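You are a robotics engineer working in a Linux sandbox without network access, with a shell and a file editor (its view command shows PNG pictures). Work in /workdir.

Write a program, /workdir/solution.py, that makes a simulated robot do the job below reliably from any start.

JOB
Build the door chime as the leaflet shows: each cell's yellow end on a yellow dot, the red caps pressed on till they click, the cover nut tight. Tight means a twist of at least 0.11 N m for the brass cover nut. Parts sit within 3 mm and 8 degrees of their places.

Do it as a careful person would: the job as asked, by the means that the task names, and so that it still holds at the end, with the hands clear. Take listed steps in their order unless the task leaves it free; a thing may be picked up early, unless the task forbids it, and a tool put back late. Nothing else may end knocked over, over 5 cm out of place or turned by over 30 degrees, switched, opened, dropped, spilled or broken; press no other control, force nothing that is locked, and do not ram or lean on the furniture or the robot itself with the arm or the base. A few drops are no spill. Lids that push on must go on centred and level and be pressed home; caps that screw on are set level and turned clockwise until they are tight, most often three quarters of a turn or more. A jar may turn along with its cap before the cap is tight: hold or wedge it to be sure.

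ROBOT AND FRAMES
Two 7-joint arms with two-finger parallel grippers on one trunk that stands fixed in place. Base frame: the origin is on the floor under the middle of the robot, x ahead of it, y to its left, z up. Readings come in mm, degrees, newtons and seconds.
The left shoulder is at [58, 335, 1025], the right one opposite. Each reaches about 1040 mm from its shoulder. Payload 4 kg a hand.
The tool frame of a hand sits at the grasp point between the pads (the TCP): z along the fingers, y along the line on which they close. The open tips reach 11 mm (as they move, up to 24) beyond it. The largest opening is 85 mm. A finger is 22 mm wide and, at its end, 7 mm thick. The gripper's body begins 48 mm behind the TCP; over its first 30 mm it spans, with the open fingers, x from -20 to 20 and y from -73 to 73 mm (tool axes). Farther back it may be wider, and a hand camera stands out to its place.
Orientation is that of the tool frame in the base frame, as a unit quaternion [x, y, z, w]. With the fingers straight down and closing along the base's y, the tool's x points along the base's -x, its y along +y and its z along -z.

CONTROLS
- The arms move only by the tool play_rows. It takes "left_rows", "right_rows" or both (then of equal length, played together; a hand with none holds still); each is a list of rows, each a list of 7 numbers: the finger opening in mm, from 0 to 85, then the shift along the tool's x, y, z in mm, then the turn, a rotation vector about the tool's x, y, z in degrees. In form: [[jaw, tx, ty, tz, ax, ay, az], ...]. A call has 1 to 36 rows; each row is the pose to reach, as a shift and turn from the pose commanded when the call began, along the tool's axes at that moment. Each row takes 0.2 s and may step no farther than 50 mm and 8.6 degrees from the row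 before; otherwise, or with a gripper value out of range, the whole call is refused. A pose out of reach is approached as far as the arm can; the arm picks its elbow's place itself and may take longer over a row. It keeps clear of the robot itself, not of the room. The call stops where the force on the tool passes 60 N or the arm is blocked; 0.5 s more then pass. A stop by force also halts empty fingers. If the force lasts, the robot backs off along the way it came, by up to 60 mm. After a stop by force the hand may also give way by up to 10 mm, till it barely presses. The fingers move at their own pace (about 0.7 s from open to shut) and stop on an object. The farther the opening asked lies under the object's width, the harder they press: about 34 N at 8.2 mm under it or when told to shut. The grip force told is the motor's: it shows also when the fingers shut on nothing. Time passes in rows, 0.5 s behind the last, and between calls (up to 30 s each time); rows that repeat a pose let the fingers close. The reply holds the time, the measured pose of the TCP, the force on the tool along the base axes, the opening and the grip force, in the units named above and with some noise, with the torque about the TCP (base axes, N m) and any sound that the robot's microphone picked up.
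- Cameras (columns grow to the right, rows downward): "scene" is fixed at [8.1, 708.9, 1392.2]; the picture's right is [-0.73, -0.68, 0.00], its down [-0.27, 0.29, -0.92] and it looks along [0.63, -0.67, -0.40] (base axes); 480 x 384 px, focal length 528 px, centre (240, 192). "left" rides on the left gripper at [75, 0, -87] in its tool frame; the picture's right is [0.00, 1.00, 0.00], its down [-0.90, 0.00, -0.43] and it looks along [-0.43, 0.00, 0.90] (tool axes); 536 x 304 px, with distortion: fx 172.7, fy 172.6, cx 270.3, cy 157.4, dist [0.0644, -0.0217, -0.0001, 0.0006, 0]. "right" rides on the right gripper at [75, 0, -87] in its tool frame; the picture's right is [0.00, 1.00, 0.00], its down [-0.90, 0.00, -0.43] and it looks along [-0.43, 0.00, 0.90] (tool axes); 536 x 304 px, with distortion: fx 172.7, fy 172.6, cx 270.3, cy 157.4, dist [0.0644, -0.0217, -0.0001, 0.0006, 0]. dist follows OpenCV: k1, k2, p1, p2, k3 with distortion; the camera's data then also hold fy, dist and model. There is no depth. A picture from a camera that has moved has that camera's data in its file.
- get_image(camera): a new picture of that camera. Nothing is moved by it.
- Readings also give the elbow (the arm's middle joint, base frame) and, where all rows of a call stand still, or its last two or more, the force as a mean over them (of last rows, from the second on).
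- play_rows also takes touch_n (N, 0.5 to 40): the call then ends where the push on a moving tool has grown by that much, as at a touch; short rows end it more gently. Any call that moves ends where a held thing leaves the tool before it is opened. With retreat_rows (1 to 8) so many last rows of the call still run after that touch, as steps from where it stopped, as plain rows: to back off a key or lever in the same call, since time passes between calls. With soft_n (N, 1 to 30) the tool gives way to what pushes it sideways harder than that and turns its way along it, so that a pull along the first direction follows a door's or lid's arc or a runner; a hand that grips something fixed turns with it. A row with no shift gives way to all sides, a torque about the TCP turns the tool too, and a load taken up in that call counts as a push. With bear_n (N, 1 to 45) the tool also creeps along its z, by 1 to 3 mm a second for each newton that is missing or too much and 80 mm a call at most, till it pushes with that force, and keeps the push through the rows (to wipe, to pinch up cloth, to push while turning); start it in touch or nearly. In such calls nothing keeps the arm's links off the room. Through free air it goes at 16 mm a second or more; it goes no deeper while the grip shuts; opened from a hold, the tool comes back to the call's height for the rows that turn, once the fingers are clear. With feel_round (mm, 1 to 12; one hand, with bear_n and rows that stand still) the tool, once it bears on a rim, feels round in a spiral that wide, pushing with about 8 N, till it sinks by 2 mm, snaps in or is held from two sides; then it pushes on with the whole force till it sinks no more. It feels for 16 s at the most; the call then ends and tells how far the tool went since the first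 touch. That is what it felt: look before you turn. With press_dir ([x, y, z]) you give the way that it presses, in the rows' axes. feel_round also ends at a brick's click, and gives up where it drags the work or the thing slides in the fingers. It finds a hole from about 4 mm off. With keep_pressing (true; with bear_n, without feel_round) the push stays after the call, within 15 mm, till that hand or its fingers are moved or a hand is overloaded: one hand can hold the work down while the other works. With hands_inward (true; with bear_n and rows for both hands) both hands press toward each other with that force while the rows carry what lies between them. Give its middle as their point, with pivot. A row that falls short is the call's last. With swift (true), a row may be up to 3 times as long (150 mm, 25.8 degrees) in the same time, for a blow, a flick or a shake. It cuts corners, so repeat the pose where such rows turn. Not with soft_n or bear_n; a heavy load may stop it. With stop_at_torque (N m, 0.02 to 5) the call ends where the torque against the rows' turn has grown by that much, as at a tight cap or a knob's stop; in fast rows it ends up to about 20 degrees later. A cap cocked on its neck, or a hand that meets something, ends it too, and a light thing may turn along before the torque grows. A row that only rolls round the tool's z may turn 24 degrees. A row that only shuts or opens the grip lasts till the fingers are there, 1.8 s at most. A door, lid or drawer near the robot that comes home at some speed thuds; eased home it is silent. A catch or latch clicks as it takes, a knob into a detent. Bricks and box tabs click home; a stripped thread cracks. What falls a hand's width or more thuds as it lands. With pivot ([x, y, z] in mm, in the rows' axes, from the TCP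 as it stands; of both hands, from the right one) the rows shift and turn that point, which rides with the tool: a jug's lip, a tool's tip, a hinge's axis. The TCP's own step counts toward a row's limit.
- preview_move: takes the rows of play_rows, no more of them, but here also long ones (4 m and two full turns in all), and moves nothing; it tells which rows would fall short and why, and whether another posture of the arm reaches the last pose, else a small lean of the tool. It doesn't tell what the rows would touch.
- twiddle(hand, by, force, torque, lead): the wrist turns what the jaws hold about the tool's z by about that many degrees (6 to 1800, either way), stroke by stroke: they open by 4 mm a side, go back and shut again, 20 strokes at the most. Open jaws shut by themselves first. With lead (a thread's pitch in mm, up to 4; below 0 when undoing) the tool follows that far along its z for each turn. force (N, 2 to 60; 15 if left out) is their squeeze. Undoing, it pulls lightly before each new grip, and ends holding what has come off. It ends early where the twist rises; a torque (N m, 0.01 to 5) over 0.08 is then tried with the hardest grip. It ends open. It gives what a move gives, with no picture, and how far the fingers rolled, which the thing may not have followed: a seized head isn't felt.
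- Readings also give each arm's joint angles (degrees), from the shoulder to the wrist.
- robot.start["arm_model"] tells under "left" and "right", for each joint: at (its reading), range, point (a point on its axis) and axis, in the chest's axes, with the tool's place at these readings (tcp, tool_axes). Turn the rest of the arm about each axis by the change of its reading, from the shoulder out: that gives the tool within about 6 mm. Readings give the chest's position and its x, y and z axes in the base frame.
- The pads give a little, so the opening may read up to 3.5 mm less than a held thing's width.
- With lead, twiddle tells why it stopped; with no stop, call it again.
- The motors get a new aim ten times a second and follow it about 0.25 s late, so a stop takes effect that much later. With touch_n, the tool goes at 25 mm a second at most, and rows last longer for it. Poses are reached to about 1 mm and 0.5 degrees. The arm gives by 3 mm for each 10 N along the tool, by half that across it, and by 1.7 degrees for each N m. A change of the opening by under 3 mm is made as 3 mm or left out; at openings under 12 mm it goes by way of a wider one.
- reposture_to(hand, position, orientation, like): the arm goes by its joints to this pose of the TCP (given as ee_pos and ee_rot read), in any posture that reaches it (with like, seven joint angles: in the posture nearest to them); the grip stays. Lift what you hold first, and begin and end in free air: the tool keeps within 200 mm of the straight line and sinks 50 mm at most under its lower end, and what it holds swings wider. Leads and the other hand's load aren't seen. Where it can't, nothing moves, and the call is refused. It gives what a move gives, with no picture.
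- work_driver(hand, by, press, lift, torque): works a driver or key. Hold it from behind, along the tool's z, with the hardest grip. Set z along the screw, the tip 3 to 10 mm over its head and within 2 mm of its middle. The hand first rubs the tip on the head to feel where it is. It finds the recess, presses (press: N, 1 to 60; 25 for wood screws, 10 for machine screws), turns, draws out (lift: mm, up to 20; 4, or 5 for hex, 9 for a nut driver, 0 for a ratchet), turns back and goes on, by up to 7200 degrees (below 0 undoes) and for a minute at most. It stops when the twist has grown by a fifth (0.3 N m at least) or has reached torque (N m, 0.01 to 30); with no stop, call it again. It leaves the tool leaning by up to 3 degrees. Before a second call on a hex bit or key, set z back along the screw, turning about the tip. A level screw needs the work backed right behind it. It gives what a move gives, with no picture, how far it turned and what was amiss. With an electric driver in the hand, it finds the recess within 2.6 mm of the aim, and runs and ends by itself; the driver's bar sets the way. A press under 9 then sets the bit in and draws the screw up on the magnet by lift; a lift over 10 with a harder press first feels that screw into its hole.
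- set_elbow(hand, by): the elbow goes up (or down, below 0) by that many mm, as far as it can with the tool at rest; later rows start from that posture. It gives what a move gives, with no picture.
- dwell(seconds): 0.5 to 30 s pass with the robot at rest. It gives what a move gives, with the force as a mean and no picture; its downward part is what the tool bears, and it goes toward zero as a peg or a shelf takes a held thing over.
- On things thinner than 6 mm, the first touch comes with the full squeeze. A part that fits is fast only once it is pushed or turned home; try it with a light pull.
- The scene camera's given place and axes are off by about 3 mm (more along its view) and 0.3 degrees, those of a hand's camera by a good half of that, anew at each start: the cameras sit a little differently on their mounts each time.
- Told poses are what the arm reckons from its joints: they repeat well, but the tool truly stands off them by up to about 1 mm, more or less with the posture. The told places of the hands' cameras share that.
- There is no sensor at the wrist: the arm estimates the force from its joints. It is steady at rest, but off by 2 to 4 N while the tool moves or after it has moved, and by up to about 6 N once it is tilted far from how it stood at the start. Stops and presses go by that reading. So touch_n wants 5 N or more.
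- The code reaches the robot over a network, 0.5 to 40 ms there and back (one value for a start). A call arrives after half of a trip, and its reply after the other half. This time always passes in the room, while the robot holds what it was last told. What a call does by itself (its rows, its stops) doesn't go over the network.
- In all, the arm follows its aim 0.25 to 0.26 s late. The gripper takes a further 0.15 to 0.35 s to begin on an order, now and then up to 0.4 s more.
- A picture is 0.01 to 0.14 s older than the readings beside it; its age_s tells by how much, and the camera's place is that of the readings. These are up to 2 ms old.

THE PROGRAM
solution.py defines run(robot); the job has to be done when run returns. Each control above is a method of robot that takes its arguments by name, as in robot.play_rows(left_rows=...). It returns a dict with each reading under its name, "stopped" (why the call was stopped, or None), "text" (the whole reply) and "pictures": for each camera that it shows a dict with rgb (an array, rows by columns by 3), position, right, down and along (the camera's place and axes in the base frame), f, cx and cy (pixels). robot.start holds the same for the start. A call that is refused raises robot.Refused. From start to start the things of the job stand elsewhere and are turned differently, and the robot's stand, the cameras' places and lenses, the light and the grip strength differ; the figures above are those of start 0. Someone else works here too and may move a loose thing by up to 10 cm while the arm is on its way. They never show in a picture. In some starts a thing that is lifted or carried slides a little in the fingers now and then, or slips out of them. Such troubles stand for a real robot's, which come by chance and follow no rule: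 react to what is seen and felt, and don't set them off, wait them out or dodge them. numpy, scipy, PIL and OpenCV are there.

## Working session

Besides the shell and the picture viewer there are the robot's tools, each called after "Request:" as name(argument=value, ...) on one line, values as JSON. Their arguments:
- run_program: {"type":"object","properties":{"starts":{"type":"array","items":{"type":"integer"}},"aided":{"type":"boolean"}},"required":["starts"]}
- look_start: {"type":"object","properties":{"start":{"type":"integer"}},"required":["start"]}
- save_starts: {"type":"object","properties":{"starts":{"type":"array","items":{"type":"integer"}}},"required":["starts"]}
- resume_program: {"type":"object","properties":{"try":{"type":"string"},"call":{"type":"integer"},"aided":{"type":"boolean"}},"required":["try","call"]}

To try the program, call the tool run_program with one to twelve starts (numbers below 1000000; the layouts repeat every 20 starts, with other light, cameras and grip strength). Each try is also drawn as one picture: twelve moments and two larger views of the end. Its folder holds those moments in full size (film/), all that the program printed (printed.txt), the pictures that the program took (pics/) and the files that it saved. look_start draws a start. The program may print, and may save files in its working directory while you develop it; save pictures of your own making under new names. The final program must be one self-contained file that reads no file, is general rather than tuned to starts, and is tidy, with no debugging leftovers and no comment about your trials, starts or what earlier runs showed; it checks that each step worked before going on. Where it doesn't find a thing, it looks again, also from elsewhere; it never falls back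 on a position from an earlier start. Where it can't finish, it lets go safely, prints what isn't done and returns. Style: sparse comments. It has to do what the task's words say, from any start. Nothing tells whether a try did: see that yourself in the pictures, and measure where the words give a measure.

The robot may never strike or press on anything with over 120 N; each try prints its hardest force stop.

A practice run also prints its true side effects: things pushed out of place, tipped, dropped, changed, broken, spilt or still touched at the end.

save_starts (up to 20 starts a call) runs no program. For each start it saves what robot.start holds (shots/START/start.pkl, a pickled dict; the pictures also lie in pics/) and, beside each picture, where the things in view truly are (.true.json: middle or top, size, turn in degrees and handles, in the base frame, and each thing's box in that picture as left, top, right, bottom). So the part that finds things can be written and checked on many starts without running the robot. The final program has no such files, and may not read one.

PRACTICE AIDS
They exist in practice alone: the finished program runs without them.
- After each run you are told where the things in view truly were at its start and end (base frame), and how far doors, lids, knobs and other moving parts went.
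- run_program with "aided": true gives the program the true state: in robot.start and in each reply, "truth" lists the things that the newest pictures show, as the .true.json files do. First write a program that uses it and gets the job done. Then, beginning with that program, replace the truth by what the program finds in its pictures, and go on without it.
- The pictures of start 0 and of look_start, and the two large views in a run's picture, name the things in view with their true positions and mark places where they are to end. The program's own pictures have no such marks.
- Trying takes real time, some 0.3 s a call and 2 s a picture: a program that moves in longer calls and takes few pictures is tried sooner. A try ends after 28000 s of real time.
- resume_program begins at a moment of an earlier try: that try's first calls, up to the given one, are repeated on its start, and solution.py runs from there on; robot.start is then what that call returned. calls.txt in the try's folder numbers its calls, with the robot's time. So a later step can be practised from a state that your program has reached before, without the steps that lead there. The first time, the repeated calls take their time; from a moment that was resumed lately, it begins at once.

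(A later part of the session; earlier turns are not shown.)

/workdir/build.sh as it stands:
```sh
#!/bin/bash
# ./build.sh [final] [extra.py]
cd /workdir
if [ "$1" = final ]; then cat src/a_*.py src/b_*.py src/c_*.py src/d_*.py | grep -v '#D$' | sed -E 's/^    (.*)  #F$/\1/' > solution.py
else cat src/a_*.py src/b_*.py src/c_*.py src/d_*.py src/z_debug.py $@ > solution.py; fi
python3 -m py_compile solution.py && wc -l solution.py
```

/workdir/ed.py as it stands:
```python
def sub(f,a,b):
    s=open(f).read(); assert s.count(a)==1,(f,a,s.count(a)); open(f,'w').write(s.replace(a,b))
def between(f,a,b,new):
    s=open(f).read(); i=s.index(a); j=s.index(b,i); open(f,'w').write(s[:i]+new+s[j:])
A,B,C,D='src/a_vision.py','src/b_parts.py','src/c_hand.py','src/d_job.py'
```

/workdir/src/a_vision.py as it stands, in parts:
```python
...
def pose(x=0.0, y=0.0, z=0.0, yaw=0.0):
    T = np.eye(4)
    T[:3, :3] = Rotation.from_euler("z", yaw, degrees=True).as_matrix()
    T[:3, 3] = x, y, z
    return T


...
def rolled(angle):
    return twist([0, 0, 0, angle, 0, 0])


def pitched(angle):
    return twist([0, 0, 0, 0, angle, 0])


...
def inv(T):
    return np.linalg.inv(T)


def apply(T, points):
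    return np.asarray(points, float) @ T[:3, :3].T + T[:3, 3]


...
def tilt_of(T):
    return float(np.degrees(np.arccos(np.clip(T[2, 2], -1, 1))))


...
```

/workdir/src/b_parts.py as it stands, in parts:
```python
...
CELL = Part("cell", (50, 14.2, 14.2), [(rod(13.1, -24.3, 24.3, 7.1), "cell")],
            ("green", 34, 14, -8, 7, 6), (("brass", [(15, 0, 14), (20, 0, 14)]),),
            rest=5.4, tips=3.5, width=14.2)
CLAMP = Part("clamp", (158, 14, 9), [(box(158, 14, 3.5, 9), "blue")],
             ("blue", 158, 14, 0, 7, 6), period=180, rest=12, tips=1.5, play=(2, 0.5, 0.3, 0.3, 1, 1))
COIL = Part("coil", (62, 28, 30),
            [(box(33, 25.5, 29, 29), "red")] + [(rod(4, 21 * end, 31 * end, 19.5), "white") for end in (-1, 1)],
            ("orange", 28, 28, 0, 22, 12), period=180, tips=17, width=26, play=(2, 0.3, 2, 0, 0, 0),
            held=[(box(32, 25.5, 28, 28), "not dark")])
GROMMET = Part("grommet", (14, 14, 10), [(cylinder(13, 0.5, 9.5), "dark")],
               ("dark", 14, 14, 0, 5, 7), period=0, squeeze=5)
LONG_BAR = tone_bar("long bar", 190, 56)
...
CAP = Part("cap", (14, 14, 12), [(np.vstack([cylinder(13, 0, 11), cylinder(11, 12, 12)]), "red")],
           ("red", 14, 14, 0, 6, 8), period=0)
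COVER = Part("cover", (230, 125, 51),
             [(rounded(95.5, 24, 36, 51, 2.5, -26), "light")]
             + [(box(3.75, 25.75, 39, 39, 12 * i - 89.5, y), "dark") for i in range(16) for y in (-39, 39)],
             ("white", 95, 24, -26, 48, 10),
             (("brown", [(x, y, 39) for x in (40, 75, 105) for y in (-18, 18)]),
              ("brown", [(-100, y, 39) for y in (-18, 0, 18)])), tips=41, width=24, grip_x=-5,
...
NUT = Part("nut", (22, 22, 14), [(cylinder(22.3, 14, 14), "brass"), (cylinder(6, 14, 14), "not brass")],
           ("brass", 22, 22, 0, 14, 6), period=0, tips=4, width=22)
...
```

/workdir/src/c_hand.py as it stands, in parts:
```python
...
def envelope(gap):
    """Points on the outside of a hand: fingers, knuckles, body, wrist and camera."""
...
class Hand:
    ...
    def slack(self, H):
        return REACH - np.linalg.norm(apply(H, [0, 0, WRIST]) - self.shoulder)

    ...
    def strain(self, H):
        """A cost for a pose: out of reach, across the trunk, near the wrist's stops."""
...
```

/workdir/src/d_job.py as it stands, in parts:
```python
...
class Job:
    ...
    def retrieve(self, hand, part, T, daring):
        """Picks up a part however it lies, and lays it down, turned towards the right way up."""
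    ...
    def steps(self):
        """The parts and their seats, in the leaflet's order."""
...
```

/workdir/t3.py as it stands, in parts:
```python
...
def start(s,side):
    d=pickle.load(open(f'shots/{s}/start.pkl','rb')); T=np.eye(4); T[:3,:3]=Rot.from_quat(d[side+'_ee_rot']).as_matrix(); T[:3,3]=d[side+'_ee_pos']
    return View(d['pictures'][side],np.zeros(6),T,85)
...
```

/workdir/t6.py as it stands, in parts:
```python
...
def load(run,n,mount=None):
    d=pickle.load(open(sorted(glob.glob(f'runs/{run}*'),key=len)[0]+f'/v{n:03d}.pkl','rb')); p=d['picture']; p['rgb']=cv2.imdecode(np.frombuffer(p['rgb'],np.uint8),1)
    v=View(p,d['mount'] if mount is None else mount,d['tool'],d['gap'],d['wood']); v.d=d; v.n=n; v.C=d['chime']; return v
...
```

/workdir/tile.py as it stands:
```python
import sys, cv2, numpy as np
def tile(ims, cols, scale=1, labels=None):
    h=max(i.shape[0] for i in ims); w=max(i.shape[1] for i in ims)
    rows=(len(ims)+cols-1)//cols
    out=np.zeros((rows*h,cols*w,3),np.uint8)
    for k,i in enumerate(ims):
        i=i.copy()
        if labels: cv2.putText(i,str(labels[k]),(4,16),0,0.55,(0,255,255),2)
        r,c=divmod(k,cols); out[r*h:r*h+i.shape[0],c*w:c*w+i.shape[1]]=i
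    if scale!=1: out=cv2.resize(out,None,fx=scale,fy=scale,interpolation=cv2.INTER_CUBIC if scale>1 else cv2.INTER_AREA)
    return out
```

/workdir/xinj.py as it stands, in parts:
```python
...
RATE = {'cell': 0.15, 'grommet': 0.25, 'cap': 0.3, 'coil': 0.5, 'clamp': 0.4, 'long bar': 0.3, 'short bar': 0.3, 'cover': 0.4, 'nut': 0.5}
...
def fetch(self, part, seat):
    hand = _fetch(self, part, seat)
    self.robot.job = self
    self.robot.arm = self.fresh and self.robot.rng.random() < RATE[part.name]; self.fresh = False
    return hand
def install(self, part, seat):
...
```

```bash
cd /workdir; cat > t28.py <<'E'
# offline smoke test of the planners
from t6 import *
import types
st=pickle.load(open(sorted(glob.glob('shots/*/start.pkl'))[0],'rb'))
job=Job(types.SimpleNamespace(start=st)); job.chime=job.bench=pose(525,20,905,-90); job.sides=[1,-1,1,-1]
job.built=job.steps()[:6]; job.racks=[(job.bench@pose(u,40,5.4),(80,60,3)) for u in (-160,-205,-250,-295)]
job.homes={LONG_BAR:job.bench@pose(250,60,12,10),CLAMP:job.bench@pose(-250,-60,12,10),COVER:job.bench@pose(260,150,0,10)}
for h in (job.left,job.right): h.chime=job.chime
job.travel=lambda *a,**k:None
def lay(h,g):
    T=g@inv(h.grip); 
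    Tp=g@inv(h.at)@job.T0
    print('   lay tilt',round(tilt_of(g)),'slack',round(h.slack(g)),'strain',round(h.strain(g)),'part tilt after',round(tilt_of(Tp)),'centre z',round(apply(Tp,[0,0,job.p0.size[2]/2])[2]-905,1),'hand low',round(apply(g,envelope(h.load.width))[:,2].min()-905,1))
job.lay=lay
def grasp(hand,part,T,G,short=3):
    hand.at=T@G; hand.load=part; hand.grip=G
    print('   grasp hand tilt',round(tilt_of(hand.at)),'tips z',round(apply(hand.at,[0,0,-24])[2]-905,1),'strain',round(hand.strain(hand.at)))
job.grasp=grasp
for part,T in [(CAP,pose(-150,-20,7,30)@rolled(90)@pose(z=-6)),(CAP,pose(-150,-20,6)@rolled(180)@pose(z=-6)),(CAP,pose(200,-20,7,130)@rolled(-90)@pose(z=-6)),(GROMMET,pose(-20,40,8)),(GROMMET,pose(-150,-40,7,50)@rolled(90)@pose(z=-5)),(COIL,pose(150,-20,14,30)@rolled(90)@pose(z=-15)),(COIL,pose(-150,-20,14,80)@rolled(-90)@pose(z=-15)),(COIL,pose(-150,-20,15,80)@rolled(180)@pose(z=-15)),(CLAMP,pose(200,-80,7)@rolled(90)@pose(z=-4.5)),(LONG_BAR,pose(0,36,18)@rolled(80)@pose(z=-2)),(LONG_BAR,pose(0,20,36,20)@pose(z=-2)),(CELL,pose(-130,0,4,20)@pitched(-10)),(CELL,pose(-30,40,8,0)),(NUT,pose(200,-60,11)@rolled(90)@pose(z=-7)),(NUT,pose(0,-40,47)),(COVER,pose(100,0,30)@pitched(-15))]:
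    job.T0,job.p0=job.chime@T,part
    t0=time.time(); job.retrieve(job.left if T[0,3]<0 else job.right,part,job.chime@T,0); print('   ',round(time.time()-t0,1),'s')
E
python3 t28.py
```

```text
RETRIEVE cap 1.833333333333333 14 3.0 1.5 -3.0 8.5 73.00000000000001 [-150.  -20.    0.    0.    0.  120.]
   grasp hand tilt 15 tips z 4.3 strain 1
release 18.3756537343057 57.911010516604435 [-272.48  -62.3    23.1 ] 114.00940453502346 58.00000000000001
   lay tilt 58 slack 332 strain 4 part tilt after 17 centre z 8.3 hand low 1.0
    0.9 s
RETRIEVE cap 2.3684757858670006e-16 14 3.0 1.5 -3.5 7.5 73.00000000000001 [-150.  -20.    0.    0.    0.   90.]
   grasp hand tilt 15 tips z 4.3 strain 0
release 18.361224721556958 57.970550681046156 [-272.34  -62.26   24.53] 114.02819446921757 58.00000000000001
   lay tilt 58 slack 331 strain 4 part tilt after 107 centre z 8.9 hand low 2.5
    1.4 s
RETRIEVE cap 2.5 14 3.0 1.5 -3.0 8.5 73.00000000000001 [200. -20.   0.   0.   0.  40.]
   grasp hand tilt 15 tips z 4.3 strain 2
release 14.280487687248407 81.2658150408734 [222.48 -42.3   23.1 ] 125.31019120494506 58.00000000000002
   lay tilt 58 slack 353 strain 4 part tilt after 17 centre z 8.3 hand low 1.0
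    0.8 s
RETRIEVE grommet 5.0 14 2 1.5 3.5 7.0 0.0 [-20.  40.   8.   0.   0.  90.]
   grasp hand tilt 0 tips z 9.5 strain 0
release 14.744911847904392 58.038004789965 [-225.   -51.5   26. ] 12.22929150850996 0.0
   lay tilt 0 slack 245 strain 0 part tilt after 0 centre z 5.5 hand low 2.0
    1.4 s
RETRIEVE grommet 2.166666666666667 14 3.0 1.5 -3.75 8.5 73.00000000000001 [-150.  -40.    0.    0.    0.  140.]
   grasp hand tilt 15 tips z 4.3 strain 2
release 18.374747219031907 57.914747755594504 [-272.27  -62.24   22.86] 114.03758737663952 58.00000000000001
   lay tilt 58 slack 332 strain 4 part tilt after 17 centre z 7.3 hand low 0.8
    0.8 s
RETRIEVE coil 12.723054828011197 62 3.0 4.0 -3.750000000000001 4.5000000000000036 73.00000000000001 [150. -20.   0.   0.   0. 120.]
   grasp hand tilt 15 tips z 1.1 strain 13
release 17.42734903452894 59.381522610011864 [195.79 -35.    30.02] 110.21095462544218 58.00000000000001
   lay tilt 58 slack 271 strain 3 part tilt after 17 centre z 18.9 hand low 11.1
    0.8 s
RETRIEVE coil 8.833333333333334 62 3.0 4.0 -3.750000000000001 4.5000000000000036 73.00000000000001 [-150.  -20.    0.    0.    0.  -10.]
   grasp hand tilt 15 tips z 1.1 strain 9
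release 26.675105135450462 36.00307256313745 [-319.77  -61.42   30.02] 107.34060608523737 58.00000000000001
   lay tilt 58 slack 303 strain 4 part tilt after 17 centre z 18.9 hand low 11.1
    0.8 s
RETRIEVE coil 2.666666666666667 62 3.0 4.0 -3.5000000000000004 5.500000000000002 73.00000000000001 [-150.  -20.    0.    0.    0.  170.]
   grasp hand tilt 15 tips z 1.1 strain 3
release 26.74549952468431 35.884449179425324 [-319.84  -61.45   28.82] 107.3307545378774 58.00000000000001
   lay tilt 58 slack 303 strain 4 part tilt after 107 centre z 18.3 hand low 9.9
    0.8 s
RETRIEVE clamp 43.0 9 2.0000000000000036 1.5 0.0 11.000000000000002 48.00000000000001 [200. -80.   0.   0.   0.   0.]
   grasp hand tilt 0 tips z 1.5 strain 3
release 156.99870358704433 48.070484423798064 [-246.71  -78.66   37.11] 137.14438949468013 48.00000000000001
   lay tilt 48 slack 124 strain 139 part tilt after 138 centre z 24.7 hand low 12.5
    0.1 s
RETRIEVE long bar 101.5 4 5.41219456538744 18.0 0 0.8907477709118794 21.999999999999996 [ 0.  36.   7.8  0.   0.   0. ]
   grasp hand tilt 0 tips z 25.8 strain 3
release 22.896086552038305 41.48965937232886 [252.73  44.51  52.83] 91.29128395847007 21.999999999999996
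   lay tilt 22 slack 260 strain 3 part tilt after 102 centre z 23.3 hand low 27.2
    0.2 s
RETRIEVE long bar 6.5438596491228065 20 2.0 -1.5 40 4.0 0.0 [ 0. 20. 34.  0.  0. 20.]
   grasp hand tilt 0 tips z 32.5 strain 2
release 23.52049364490083 40.15754613958196 [289.39  66.95  36.5 ] 86.99184367138375 0.0
   lay tilt 0 slack 138 strain 3 part tilt after 0 centre z 16.0 hand low 12.5
    0.1 s
RETRIEVE cell 3.6666666666666665 14.2 2.0 3.5 0.0 6.6 0.0 [-130.      0.      4.     13.95    2.46 -159.45]
   grasp hand tilt 10 tips z 7.4 strain 4
release 17.728270690851208 58.10697032198458 [-300.  -55.   28.] 92.09796112870004 0.0
   lay tilt 0 slack 255 strain 3 part tilt after 0 centre z 7.6 hand low 4.0
    0.8 s
RETRIEVE cell 122.5 50 3.0 11.0 0.0 1.6999999999999993 0.0 [-30.  40.   8.   0.   0.  90.]
   grasp hand tilt 0 tips z 15.5 strain 0
release 14.728270690851206 58.10697032198458 [-225.  -55.   32.] 12.32996711322616 0.0
   lay tilt 0 slack 245 strain 0 part tilt after 0 centre z 7.6 hand low 11.5
    0.8 s
RETRIEVE nut 2.3684757858670006e-16 22 3.0 4.0 -3.5 10.0 73.00000000000001 [200. -60.   0.   0.   0.  90.]
   grasp hand tilt 15 tips z 6.7 strain 0
release 14.460158232570643 79.87172071773455 [224.5  -42.96  25.19] 125.08624219372075 58.00000000000002
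   lay tilt 58 slack 352 strain 4 part tilt after 17 centre z 10.4 hand low 3.2
    0.8 s
RETRIEVE nut 2.3684757858670006e-16 22 2 4.0 0.0 8.5 0.0 [ -0. -40.  47.   0.   0.  90.]
   grasp hand tilt 0 tips z 50.9 strain 0
release 11.688311688311689 74.0 [200.   -35.    28.36] 19.717623121000003 0.0
   lay tilt 0 slack 214 strain 0 part tilt after 0 centre z 7.5 hand low 4.5
    1.5 s
RETRIEVE cover 3.0 24 3.0 41.0 -5 8.5 0.0 [100.   0.  30.   0. -15.   0.]
   grasp hand tilt 15 tips z 68.0 strain 3
release 22.224320216327087 43.017790309800574 [255.08 149.13  65.22] 89.20000689462346 0.0
   lay tilt 0 slack 47 strain 3 part tilt after 0 centre z 26.0 hand low 41.5
    0.0 s
```

```bash
cd /workdir; ls runs | tail -40 | tr '\n' ' '; echo; grep -h "PRESSED cap" runs/022*/log.txt | sed -E 's/^\[ *[0-9]+ (c[0-9]+)\] //; s/ +/ /g' | awk '{print $3,$4,$(NF-1),$NF}' | head -70 | paste - - - - - - -
```

```text
020_start22 020_start23 020_start24 020_start25 020_start26 020_start27 020_start28 020_start29 020_start30 020_start31 021_start1 021_start11 021_start2 021_start3 021_start4 021_start5 021_start8 021_start9 022_start32 022_start33 022_start34 022_start35 022_start36 022_start37 022_start38 022_start39 022_start40 022_start41 022_start42 022_start43 023_start0 023_start1 023_start2 023_start3 023_start4 023_start5 023_start6 023_start7 023_start8 023_start9 
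0 1.6 0.9] 0	6 1.3 8.] 0	12 0.0 14.8] 1	0 1.7 2.9] 0	6 1.4 10.7] 0	12 1.2 18.9] 0	18 1.0 26.2] 0
24 -0.3 33.1] 1	0 1.3 1.8] 0	6 0.9 10.5] 0	12 -0.0 18.2] 1	0 1.6 2.2] 0	6 1.3 8.8] 0	12 1.0 15.8] 0
18 0.1 21.4] 1	0 1.5 2.3] 0	6 1.1 9.9] 0	12 -0.1 16.7] 1	0 0.9 1.9] 0	6 0.6 9.7] 0	12 0.4 17.6] 0
18 0.1 24.5] 0	24 -0.7 32.3] 1	0 1.1 1.8] 0	6 0.8 8.8] 0	12 -0.6 15.2] 1	0 1.6 3.3] 0	6 1.3 10.4] 0
12 0.9 17.9] 0	18 0.7 24.4] 0	24 -0.2 31.6] 1	0 1.5 2.8] 0	6 1.2 10.4] 0	12 0.1 16.8] 1	0 1.4 ] 0
6 1.1 8.5] 0	12 0.9 16.4] 0	18 0.8 24.5] 0	24 -0.4 30.1] 1	0 1.5 1.2] 0	6 1.2 7.4] 0	12 1.0 14.5] 0
18 -0.0 21.4] 1	0 1.3 3.2] 0	6 1.0 ] 0	12 0.8 19.6] 0	18 -0.4 25.8] 1	0 0.2 2.9] 1	0 1.4 ] 0
6 1.0 11.4] 0	12 -0.3 19.6] 1	0 0.3 2.5] 1	0 1.4 1.4] 0	6 1.0 9.6] 0	12 0.7 18.6] 0	18 -0.4 ] 1
0 1.5 3.9] 0	6 1.1 12.8] 0	12 -0.1 21.7] 1	0 1.2 2.2] 0	6 0.8 10.7] 0	12 -0.2 18.9] 1	0 1.3 1.4] 0
6 1.0 8.9] 0	12 0.5 17.1] 0	18 -0.4 24.7] 1	0 1.7 1.9] 0	6 1.3 8.4] 0	12 -0.1 14.8] 1	0 1.4 1.8] 0
```

```bash
cd /workdir; python3 - <<'E'
from ed import *
sub('xinj.py',"""    self.robot.job = self
    self.robot.arm = self.fresh and self.robot.rng.random() < RATE[part.name]; self.fresh = False
""","""    if hand is not None:
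        self.robot.job = self
        self.robot.arm = self.fresh and self.robot.rng.random() < RATE[part.name]; self.fresh = False
""")
E
./build.sh xinj.py; python3 -m pyflakes solution.py 2>&1 | head
```

```text
1602 solution.py
python3.13: No module named pyflakes
```

Request:
run_program(starts=[0,1,2,3,4,5,6,7,8,9], aided=true)

```text
start 0: the program ran to its end; ended at 1093 s after 591 calls; force stops 0; side effects: none; picture: runs/024_start0/film.png
truly, at the start (base frame, mm): rubber grommet middle [520.0, 269.0, 910.0], turned 10.0 degrees; green chime cell middle [626.0, 267.0, 917.0], turned -90.0 degrees; rubber grommet middle [568.0, 309.0, 910.0], turned -64.0 degrees; green chime cell middle [626.0, 222.0, 917.0], turned -90.0 degrees; rubber grommet middle [483.0, 90.0, 910.0], turned 18.0 degrees; green chime cell middle [626.0, 177.0, 917.0], turned -90.0 degrees; rubber grommet middle [481.0, 35.0, 910.0], turned 32.0 degrees; green chime cell middle [626.0, 132.0, 917.0], turned -90.0 degrees; long tone bar middle [592.0, -294.0, 919.0], turned -103.0 degrees; short tone bar middle [542.0, -283.0, 919.0], turned -103.0 degrees; blue cell clamp middle [495.0, -272.0, 921.0], turned -103.0 degrees; striker coil middle [663.0, -235.0, 920.0], turned -175.0 degrees; brown chime cover middle [783.0, -275.0, 930.0], turned -90.0 degrees; red push cap middle [690.0, 348.0, 911.0], turned -69.0 degrees; red push cap middle [466.0, -29.0, 911.0], turned 54.0 degrees; red push cap middle [496.0, 203.0, 911.0], turned 36.0 degrees
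truly, at the end (base frame, mm): rubber grommet middle [527.0, 8.0, 924.0], turned -92.0 degrees; green chime cell middle [573.0, -44.0, 923.0], turned 90.0 degrees; rubber grommet middle [609.0, 8.0, 918.0], turned -60.0 degrees; green chime cell middle [573.0, 12.0, 923.0], turned 90.0 degrees; rubber grommet middle [618.0, -87.0, 924.0], turned 23.0 degrees; green chime cell middle [573.0, -16.0, 923.0], turned -90.0 degrees; rubber grommet middle [617.0, 24.0, 924.0], turned 26.0 degrees; green chime cell middle [572.0, 40.0, 923.0], turned -90.0 degrees; long tone bar middle [591.0, -294.0, 919.0], turned -101.0 degrees; short tone bar middle [542.0, -283.0, 919.0], turned -103.0 degrees; blue cell clamp middle [573.0, -2.0, 935.0], turned -89.0 degrees; striker coil middle [573.0, -122.0, 928.0], turned -90.0 degrees; brown chime cover middle [785.0, -275.0, 930.0], turned -91.0 degrees; red push cap middle [690.0, 348.0, 911.0], turned -69.0 degrees; red push cap middle [466.0, -29.0, 911.0], turned 54.0 degrees; red push cap middle [496.0, 203.0, 911.0], turned 36.0 degrees
Stopped: a grommet lies where it cannot be got at. Not done: fit 1 x cover, fit 1 x long bar, fit 1 x short bar, fit 4 x cap, fit 1 x grommet, fit 1 x nut, tighten the nut.

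start 1: the program ran to its end; ended at 71 s after 38 calls; force stops 0; side effects: none; picture: runs/024_start1/film.png
truly, at the start (base frame, mm): rubber grommet middle [442.0, 126.0, 910.0], turned -56.0 degrees; green chime cell middle [519.0, 209.0, 917.0], turned -91.0 degrees; rubber grommet middle [368.0, 5.0, 910.0], turned -29.0 degrees; green chime cell middle [518.0, 164.0, 917.0], turned -91.0 degrees; rubber grommet middle [386.0, 97.0, 910.0], turned 101.0 degrees; green chime cell middle [518.0, 119.0, 917.0], turned -91.0 degrees; rubber grommet middle [379.0, 158.0, 910.0], turned 21.0 degrees; green chime cell middle [517.0, 74.0, 917.0], turned -91.0 degrees; long tone bar middle [496.0, -344.0, 919.0], turned -94.0 degrees; short tone bar middle [445.0, -341.0, 919.0], turned -94.0 degrees; blue cell clamp middle [397.0, -338.0, 921.0], turned -94.0 degrees; striker coil middle [560.0, -252.0, 920.0], turned 41.0 degrees; brown chime cover middle [683.0, -333.0, 930.0], turned -89.0 degrees; red push cap middle [384.0, -31.0, 911.0], turned -37.0 degrees; red push cap middle [486.0, 273.0, 911.0], turned -145.0 degrees; red push cap middle [457.0, 77.0, 911.0], turned -60.0 degrees
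truly, at the end (base frame, mm): rubber grommet middle [442.0, 126.0, 910.0], turned -56.0 degrees; green chime cell middle [519.0, 209.0, 917.0], turned -91.0 degrees; rubber grommet middle [368.0, 5.0, 910.0], turned -29.0 degrees; green chime cell middle [518.0, 164.0, 917.0], turned -91.0 degrees; rubber grommet middle [386.0, 97.0, 910.0], turned 101.0 degrees; green chime cell middle [518.0, 119.0, 917.0], turned -91.0 degrees; rubber grommet middle [379.0, 158.0, 910.0], turned 21.0 degrees; green chime cell middle [517.0, 74.0, 917.0], turned -91.0 degrees; long tone bar middle [496.0, -344.0, 919.0], turned -94.0 degrees; short tone bar middle [445.0, -341.0, 919.0], turned -94.0 degrees; blue cell clamp middle [397.0, -338.0, 921.0], turned -94.0 degrees; striker coil middle [560.0, -252.0, 920.0], turned 41.0 degrees; brown chime cover middle [683.0, -333.0, 930.0], turned -89.0 degrees; red push cap middle [384.0, -31.0, 911.0], turned -37.0 degrees; red push cap middle [486.0, 273.0, 911.0], turned -145.0 degrees; red push cap middle [457.0, 77.0, 911.0], turned -60.0 degrees
Stopped: the chime's base could not be measured. Not done: fit 1 x cover, fit 1 x long bar, fit 1 x short bar, fit 1 x clamp, fit 1 x coil, fit 4 x cell, fit 4 x cap, fit 4 x grommet, fit 1 x nut, tighten the nut.

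start 2: the program ran to its end; ended at 110 s after 59 calls; force stops 0; side effects: none; picture: runs/024_start2/film.png
truly, at the start (base frame, mm): rubber grommet middle [408.0, 123.0, 910.0], turned 49.0 degrees; green chime cell middle [476.0, 204.0, 917.0], turned -80.0 degrees; rubber grommet middle [441.0, 258.0, 910.0], turned 112.0 degrees; green chime cell middle [484.0, 159.0, 917.0], turned -80.0 degrees; rubber grommet middle [367.0, -54.0, 910.0], turned -108.0 degrees; green chime cell middle [492.0, 115.0, 917.0], turned -80.0 degrees; rubber grommet middle [384.0, -174.0, 910.0], turned -119.0 degrees; green chime cell middle [500.0, 71.0, 917.0], turned -80.0 degrees; long tone bar middle [517.0, -323.0, 919.0], turned -85.0 degrees; short tone bar middle [466.0, -327.0, 919.0], turned -85.0 degrees; blue cell clamp middle [418.0, -331.0, 921.0], turned -85.0 degrees; striker coil middle [569.0, -354.0, 920.0], turned -4.0 degrees; brown chime cover middle [676.0, -343.0, 930.0], turned -84.0 degrees; red push cap middle [574.0, 292.0, 911.0], turned -98.0 degrees; red push cap middle [387.0, 39.0, 911.0], turned -4.0 degrees; red push cap middle [409.0, 160.0, 911.0], turned 31.0 degrees
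truly, at the end (base frame, mm): rubber grommet middle [408.0, 123.0, 910.0], turned 49.0 degrees; green chime cell middle [476.0, 204.0, 917.0], turned -80.0 degrees; rubber grommet middle [441.0, 258.0, 910.0], turned 112.0 degrees; green chime cell middle [484.0, 159.0, 917.0], turned -80.0 degrees; rubber grommet middle [367.0, -54.0, 910.0], turned -108.0 degrees; green chime cell middle [492.0, 115.0, 917.0], turned -80.0 degrees; rubber grommet middle [384.0, -174.0, 910.0], turned -119.0 degrees; green chime cell middle [500.0, 71.0, 917.0], turned -80.0 degrees; long tone bar middle [517.0, -323.0, 919.0], turned -85.0 degrees; short tone bar middle [466.0, -327.0, 919.0], turned -85.0 degrees; blue cell clamp middle [418.0, -331.0, 921.0], turned -85.0 degrees; striker coil middle [569.0, -354.0, 920.0], turned -4.0 degrees; brown chime cover middle [676.0, -343.0, 930.0], turned -84.0 degrees; red push cap middle [574.0, 292.0, 911.0], turned -98.0 degrees; red push cap middle [387.0, 39.0, 911.0], turned -4.0 degrees; red push cap middle [409.0, 160.0, 911.0], turned 31.0 degrees
Stopped: the chime's base could not be measured. Not done: fit 1 x cover, fit 1 x long bar, fit 1 x short bar, fit 1 x clamp, fit 1 x coil, fit 4 x cell, fit 4 x cap, fit 4 x grommet, fit 1 x nut, tighten the nut.

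start 3: the program ran to its end; ended at 1352 s after 814 calls; force stops 0; side effects: none; picture: runs/024_start3/film.png
truly, at the start (base frame, mm): rubber grommet middle [369.0, 26.0, 910.0], turned -118.0 degrees; green chime cell middle [526.0, 217.0, 917.0], turned -90.0 degrees; rubber grommet middle [442.0, 216.0, 910.0], turned -164.0 degrees; green chime cell middle [526.0, 172.0, 917.0], turned -90.0 degrees; rubber grommet middle [484.0, 272.0, 910.0], turned -141.0 degrees; green chime cell middle [526.0, 127.0, 917.0], turned -90.0 degrees; rubber grommet middle [384.0, 75.0, 910.0], turned -35.0 degrees; green chime cell middle [526.0, 82.0, 917.0], turned -90.0 degrees; long tone bar middle [489.0, -328.0, 919.0], turned -97.0 degrees; short tone bar middle [438.0, -322.0, 919.0], turned -97.0 degrees; blue cell clamp middle [390.0, -317.0, 921.0], turned -97.0 degrees; striker coil middle [559.0, -274.0, 920.0], turned 98.0 degrees; brown chime cover middle [674.0, -335.0, 930.0], turned -89.0 degrees; red push cap middle [415.0, 154.0, 911.0], turned 124.0 degrees; red push cap middle [382.0, 144.0, 911.0], turned 11.0 degrees; red push cap middle [427.0, 69.0, 911.0], turned -139.0 degrees
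truly, at the end (base frame, mm): brown chime cover middle [477.0, -82.0, 938.0], turned -88.0 degrees; brass cover nut middle [502.0, -156.0, 963.0], turned -129.0 degrees; brass latch bolt middle [418.0, 340.0, 919.0], turned -90.0 degrees; steel thumb nut middle [418.0, 399.0, 912.0], turned -90.0 degrees; bar rest middle [438.0, -325.0, 911.0], turned -97.0 degrees; black lock cover middle [503.0, 390.0, 920.0], turned -90.0 degrees; steel thumb nut middle [418.0, 455.0, 912.0], turned -90.0 degrees; cell rest middle [526.0, 150.0, 909.0], turned -90.0 degrees; key safe door middle [473.0, 604.0, 934.0], turned -90.0 degrees; guide book drawer middle [502.0, 450.0, 787.0], slid to 0.0 (shut 0.0, open 275.0); chime back plate middle [477.0, -82.0, 935.0], turned -88.0 degrees; key safe leaflet middle [667.0, 635.0, 1038.0], turned -90.0 degrees; door chime leaflet middle [666.0, 41.0, 1038.0], turned -90.0 degrees
truly, parts that move: guide book drawer slides from 0 (shut) to 275 (open) mm: 0 at the start, 0 to 0 on the way, 0 at the end
Stopped: no nut was found. Not done: fit 1 x nut, tighten the nut.

start 4: the program ran to its end; ended at 310 s after 181 calls; force stops 0; side effects: none; picture: runs/024_start4/film.png
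truly, at the start (base frame, mm): rubber grommet middle [389.0, 36.0, 910.0], turned -134.0 degrees; green chime cell middle [499.0, 176.0, 917.0], turned -82.0 degrees; rubber grommet middle [383.0, -75.0, 910.0], turned 28.0 degrees; green chime cell middle [505.0, 131.0, 917.0], turned -82.0 degrees; rubber grommet middle [434.0, 68.0, 910.0], turned 109.0 degrees; green chime cell middle [512.0, 87.0, 917.0], turned -82.0 degrees; rubber grommet middle [433.0, 18.0, 910.0], turned -75.0 degrees; green chime cell middle [518.0, 42.0, 917.0], turned -82.0 degrees; long tone bar middle [506.0, -388.0, 919.0], turned -103.0 degrees; short tone bar middle [456.0, -376.0, 919.0], turned -103.0 degrees; blue cell clamp middle [409.0, -365.0, 921.0], turned -103.0 degrees; striker coil middle [580.0, -357.0, 920.0], turned -3.0 degrees; brown chime cover middle [685.0, -389.0, 930.0], turned -89.0 degrees; red push cap middle [403.0, 151.0, 911.0], turned 163.0 degrees; red push cap middle [547.0, 230.0, 911.0], turned 142.0 degrees; red push cap middle [411.0, 220.0, 911.0], turned -17.0 degrees
truly, at the end (base frame, mm): rubber grommet middle [389.0, 36.0, 910.0], turned -134.0 degrees; green chime cell middle [474.0, -62.0, 923.0], turned -90.0 degrees; rubber grommet middle [383.0, -75.0, 910.0], turned 28.0 degrees; green chime cell middle [474.0, -90.0, 923.0], turned 90.0 degrees; rubber grommet middle [434.0, 68.0, 910.0], turned 109.0 degrees; green chime cell middle [473.0, -118.0, 923.0], turned -90.0 degrees; rubber grommet middle [433.0, 18.0, 910.0], turned -75.0 degrees; green chime cell middle [474.0, -146.0, 923.0], turned 90.0 degrees; long tone bar middle [506.0, -388.0, 919.0], turned -103.0 degrees; short tone bar middle [456.0, -376.0, 919.0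], turned -103.0 degrees; blue cell clamp middle [431.0, -239.0, 922.0], turned -97.0 degrees; striker coil middle [580.0, -357.0, 920.0], turned -3.0 degrees; brown chime cover middle [685.0, -389.0, 930.0], turned -89.0 degrees; red push cap middle [403.0, 151.0, 911.0], turned 163.0 degrees; red push cap middle [547.0, 230.0, 911.0], turned 142.0 degrees; red push cap middle [411.0, 220.0, 911.0], turned -17.0 degrees
Stopped: the hand's way is blocked. Not done: fit 1 x cover, fit 1 x long bar, fit 1 x short bar, fit 1 x clamp, fit 1 x coil, fit 4 x cap, fit 4 x grommet, fit 1 x nut, tighten the nut.

start 5: the program ran to its end; ended at 70 s after 37 calls; force stops 0; side effects: none; picture: runs/024_start5/film.png
truly, at the start (base frame, mm): rubber grommet middle [371.0, 249.0, 910.0], turned -113.0 degrees; green chime cell middle [476.0, 217.0, 917.0], turned -90.0 degrees; rubber grommet middle [328.0, -148.0, 910.0], turned 48.0 degrees; green chime cell middle [476.0, 172.0, 917.0], turned -90.0 degrees; rubber grommet middle [397.0, 79.0, 910.0], turned -170.0 degrees; green chime cell middle [476.0, 127.0, 917.0], turned -90.0 degrees; rubber grommet middle [343.0, 62.0, 910.0], turned 178.0 degrees; green chime cell middle [476.0, 82.0, 917.0], turned -90.0 degrees; long tone bar middle [452.0, -333.0, 919.0], turned -85.0 degrees; short tone bar middle [401.0, -338.0, 919.0], turned -85.0 degrees; blue cell clamp middle [353.0, -342.0, 921.0], turned -85.0 degrees; striker coil middle [515.0, -272.0, 920.0], turned -167.0 degrees; brown chime cover middle [633.0, -325.0, 930.0], turned -90.0 degrees; red push cap middle [379.0, 185.0, 911.0], turned 94.0 degrees; red push cap middle [337.0, 278.0, 911.0], turned 169.0 degrees;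 red push cap middle [327.0, -224.0, 911.0], turned 5.0 degrees
truly, at the end (base frame, mm): rubber grommet middle [371.0, 249.0, 910.0], turned -113.0 degrees; green chime cell middle [476.0, 217.0, 917.0], turned -90.0 degrees; rubber grommet middle [328.0, -148.0, 910.0], turned 48.0 degrees; green chime cell middle [476.0, 172.0, 917.0], turned -90.0 degrees; rubber grommet middle [397.0, 79.0, 910.0], turned -170.0 degrees; green chime cell middle [476.0, 127.0, 917.0], turned -90.0 degrees; rubber grommet middle [343.0, 62.0, 910.0], turned 178.0 degrees; green chime cell middle [476.0, 82.0, 917.0], turned -90.0 degrees; long tone bar middle [452.0, -333.0, 919.0], turned -85.0 degrees; short tone bar middle [401.0, -338.0, 919.0], turned -85.0 degrees; blue cell clamp middle [353.0, -342.0, 921.0], turned -85.0 degrees; striker coil middle [515.0, -272.0, 920.0], turned -167.0 degrees; brown chime cover middle [633.0, -325.0, 930.0], turned -90.0 degrees; red push cap middle [379.0, 185.0, 911.0], turned 94.0 degrees; red push cap middle [337.0, 278.0, 911.0], turned 169.0 degrees; red push cap middle [327.0, -224.0, 911.0], turned 5.0 degrees
Stopped: the chime's base could not be measured. Not done: fit 1 x cover, fit 1 x long bar, fit 1 x short bar, fit 1 x clamp, fit 1 x coil, fit 4 x cell, fit 4 x cap, fit 4 x grommet, fit 1 x nut, tighten the nut.

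start 6: the program ran to its end; ended at 424 s after 217 calls; force stops 0; side effects: none; picture: runs/024_start6/film.png
truly, at the start (base frame, mm): rubber grommet middle [325.0, 128.0, 910.0], turned 131.0 degrees; green chime cell middle [453.0, 317.0, 917.0], turned -84.0 degrees; rubber grommet middle [333.0, -96.0, 910.0], turned -36.0 degrees; green chime cell middle [458.0, 272.0, 917.0], turned -84.0 degrees; rubber grommet middle [603.0, 379.0, 910.0], turned 51.0 degrees; green chime cell middle [463.0, 227.0, 917.0], turned -84.0 degrees; rubber grommet middle [344.0, 342.0, 910.0], turned 20.0 degrees; green chime cell middle [468.0, 183.0, 917.0], turned -84.0 degrees; long tone bar middle [477.0, -242.0, 919.0], turned -88.0 degrees; short tone bar middle [426.0, -244.0, 919.0], turned -88.0 degrees; blue cell clamp middle [378.0, -246.0, 921.0], turned -88.0 degrees; striker coil middle [520.0, -225.0, 920.0], turned 0.0 degrees; brown chime cover middle [620.0, -217.0, 930.0], turned -86.0 degrees; red push cap middle [358.0, 408.0, 911.0], turned -149.0 degrees; red push cap middle [342.0, 184.0, 911.0], turned 159.0 degrees; red push cap middle [429.0, 378.0, 911.0], turned 84.0 degrees
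truly, at the end (base frame, mm): rubber grommet middle [325.0, 128.0, 910.0], turned 131.0 degrees; green chime cell middle [452.0, 317.0, 917.0], turned -83.0 degrees; rubber grommet middle [333.0, -96.0, 910.0], turned -36.0 degrees; green chime cell middle [457.0, 273.0, 917.0], turned -83.0 degrees; rubber grommet middle [603.0, 379.0, 910.0], turned 51.0 degrees; green chime cell middle [463.0, 228.0, 917.0], turned -83.0 degrees; rubber grommet middle [344.0, 342.0, 910.0], turned 20.0 degrees; green chime cell middle [476.0, 138.0, 912.0], turned -90.0 degrees; long tone bar middle [477.0, -242.0, 919.0], turned -88.0 degrees; short tone bar middle [426.0, -244.0, 919.0], turned -88.0 degrees; blue cell clamp middle [378.0, -246.0, 921.0], turned -88.0 degrees; striker coil middle [520.0, -225.0, 920.0], turned 0.0 degrees; brown chime cover middle [620.0, -217.0, 930.0], turned -86.0 degrees; red push cap middle [358.0, 408.0, 911.0], turned -149.0 degrees; red push cap middle [342.0, 184.0, 911.0], turned 159.0 degrees; red push cap middle [429.0, 378.0, 911.0], turned 84.0 degrees
Stopped: a cell lies where it cannot be got at. Not done: fit 1 x cover, fit 1 x long bar, fit 1 x short bar, fit 1 x clamp, fit 1 x coil, fit 4 x cell, fit 4 x cap, fit 4 x grommet, fit 1 x nut, tighten the nut.

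start 7: the program ran to its end; ended at 112 s after 63 calls; force stops 0; side effects: none; picture: runs/024_start7/film.png
truly, at the start (base frame, mm): rubber grommet middle [680.0, 399.0, 910.0], turned 91.0 degrees; green chime cell middle [576.0, 318.0, 917.0], turned -90.0 degrees; rubber grommet middle [609.0, 371.0, 910.0], turned 14.0 degrees; green chime cell middle [576.0, 273.0, 917.0], turned -90.0 degrees; rubber grommet middle [428.0, 1.0, 910.0], turned 174.0 degrees; green chime cell middle [576.0, 228.0, 917.0], turned -90.0 degrees; rubber grommet middle [527.0, 368.0, 910.0], turned -160.0 degrees; green chime cell middle [576.0, 183.0, 917.0], turned -90.0 degrees; long tone bar middle [543.0, -215.0, 919.0], turned -96.0 degrees; short tone bar middle [492.0, -210.0, 919.0], turned -96.0 degrees; blue cell clamp middle [444.0, -205.0, 921.0], turned -96.0 degrees; striker coil middle [600.0, -275.0, 920.0], turned -5.0 degrees; brown chime cover middle [733.0, -225.0, 930.0], turned -90.0 degrees; red push cap middle [507.0, 245.0, 911.0], turned 133.0 degrees; red push cap middle [437.0, 285.0, 911.0], turned 131.0 degrees; red push cap middle [620.0, 429.0, 911.0], turned 155.0 degrees
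truly, at the end (base frame, mm): rubber grommet middle [680.0, 399.0, 910.0], turned 91.0 degrees; green chime cell middle [576.0, 318.0, 917.0], turned -90.0 degrees; rubber grommet middle [609.0, 371.0, 910.0], turned 14.0 degrees; green chime cell middle [576.0, 273.0, 917.0], turned -90.0 degrees; rubber grommet middle [428.0, 1.0, 910.0], turned 174.0 degrees; green chime cell middle [576.0, 228.0, 917.0], turned -90.0 degrees; rubber grommet middle [527.0, 368.0, 910.0], turned -160.0 degrees; green chime cell middle [576.0, 183.0, 917.0], turned -90.0 degrees; long tone bar middle [543.0, -215.0, 919.0], turned -96.0 degrees; short tone bar middle [492.0, -210.0, 919.0], turned -96.0 degrees; blue cell clamp middle [444.0, -205.0, 921.0], turned -96.0 degrees; striker coil middle [600.0, -275.0, 920.0], turned -5.0 degrees; brown chime cover middle [733.0, -225.0, 930.0], turned -90.0 degrees; red push cap middle [507.0, 245.0, 911.0], turned 133.0 degrees; red push cap middle [437.0, 285.0, 911.0], turned 131.0 degrees; red push cap middle [620.0, 429.0, 911.0], turned 155.0 degrees
Stopped: the chime's base could not be measured. Not done: fit 1 x cover, fit 1 x long bar, fit 1 x short bar, fit 1 x clamp, fit 1 x coil, fit 4 x cell, fit 4 x cap, fit 4 x grommet, fit 1 x nut, tighten the nut.

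start 8: the program ran to its end; ended at 1037 s after 644 calls; force stops 0; side effects: none; picture: runs/024_start8/film.png
truly, at the start (base frame, mm): rubber grommet middle [416.0, 278.0, 910.0], turned -44.0 degrees; green chime cell middle [576.0, 267.0, 917.0], turned -90.0 degrees; rubber grommet middle [432.0, -23.0, 910.0], turned -25.0 degrees; green chime cell middle [576.0, 222.0, 917.0], turned -90.0 degrees; rubber grommet middle [515.0, 336.0, 910.0], turned 2.0 degrees; green chime cell middle [576.0, 177.0, 917.0], turned -90.0 degrees; rubber grommet middle [439.0, 121.0, 910.0], turned -169.0 degrees; green chime cell middle [576.0, 132.0, 917.0], turned -90.0 degrees; long tone bar middle [564.0, -299.0, 919.0], turned -90.0 degrees; short tone bar middle [513.0, -299.0, 919.0], turned -90.0 degrees; blue cell clamp middle [465.0, -300.0, 921.0], turned -90.0 degrees; striker coil middle [623.0, -256.0, 920.0], turned 143.0 degrees; brown chime cover middle [734.0, -271.0, 930.0], turned -90.0 degrees; red push cap middle [509.0, 171.0, 911.0], turned 37.0 degrees; red push cap middle [484.0, 335.0, 911.0], turned 19.0 degrees; red push cap middle [431.0, 89.0, 911.0], turned 102.0 degrees
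truly, at the end (base frame, mm): 
Stopped: no nut was found. Not done: fit 1 x nut, tighten the nut.

start 9: the program ran to its end; ended at 1057 s after 613 calls; force stops 0; side effects: none; picture: runs/024_start9/film.png
truly, at the start (base frame, mm): rubber grommet middle [413.0, 91.0, 910.0], turned 77.0 degrees; green chime cell middle [471.0, 156.0, 917.0], turned -86.0 degrees; rubber grommet middle [379.0, 84.0, 910.0], turned -112.0 degrees; green chime cell middle [475.0, 111.0, 917.0], turned -86.0 degrees; rubber grommet middle [333.0, -93.0, 910.0], turned 102.0 degrees; green chime cell middle [478.0, 66.0, 917.0], turned -86.0 degrees; rubber grommet middle [415.0, 29.0, 910.0], turned 12.0 degrees; green chime cell middle [481.0, 22.0, 917.0], turned -86.0 degrees; long tone bar middle [443.0, -389.0, 919.0], turned -92.0 degrees; short tone bar middle [392.0, -387.0, 919.0], turned -92.0 degrees; blue cell clamp middle [344.0, -386.0, 921.0], turned -92.0 degrees; striker coil middle [506.0, -311.0, 920.0], turned 74.0 degrees; brown chime cover middle [637.0, -378.0, 930.0], turned -91.0 degrees; red push cap middle [398.0, 240.0, 911.0], turned 3.0 degrees; red push cap middle [310.0, 13.0, 911.0], turned 106.0 degrees; red push cap middle [368.0, 177.0, 911.0], turned -160.0 degrees
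truly, at the end (base frame, mm): rubber grommet middle [468.0, -185.0, 924.0], turned 57.0 degrees; green chime cell middle [422.0, -86.0, 923.0], turned 91.0 degrees; rubber grommet middle [467.0, -73.0, 924.0], turned -112.0 degrees; green chime cell middle [421.0, -113.0, 923.0], turned -90.0 degrees; rubber grommet middle [377.0, -90.0, 924.0], turned 112.0 degrees; green chime cell middle [423.0, -141.0, 923.0], turned 90.0 degrees; rubber grommet middle [377.0, -169.0, 924.0], turned -5.0 degrees; green chime cell middle [422.0, -57.0, 923.0], turned -91.0 degrees; long tone bar middle [466.0, -128.0, 931.0], turned -90.0 degrees; short tone bar middle [377.0, -129.0, 931.0], turned -89.0 degrees; blue cell clamp middle [422.0, -99.0, 936.0], turned -90.0 degrees; striker coil middle [423.0, -219.0, 928.0], turned 90.0 degrees; brown chime cover middle [637.0, -378.0, 930.0], turned -91.0 degrees; red push cap middle [407.0, -71.0, 927.0], turned -62.0 degrees; red push cap middle [467.0, -73.0, 939.0], turned -42.0 degrees; brass cover nut middle [506.0, -407.0, 912.0], turned 144.0 degrees
Stopped: a cap lies where it cannot be got at. Not done: fit 1 x cover, fit 3 x cap, fit 1 x nut, tighten the nut.
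```

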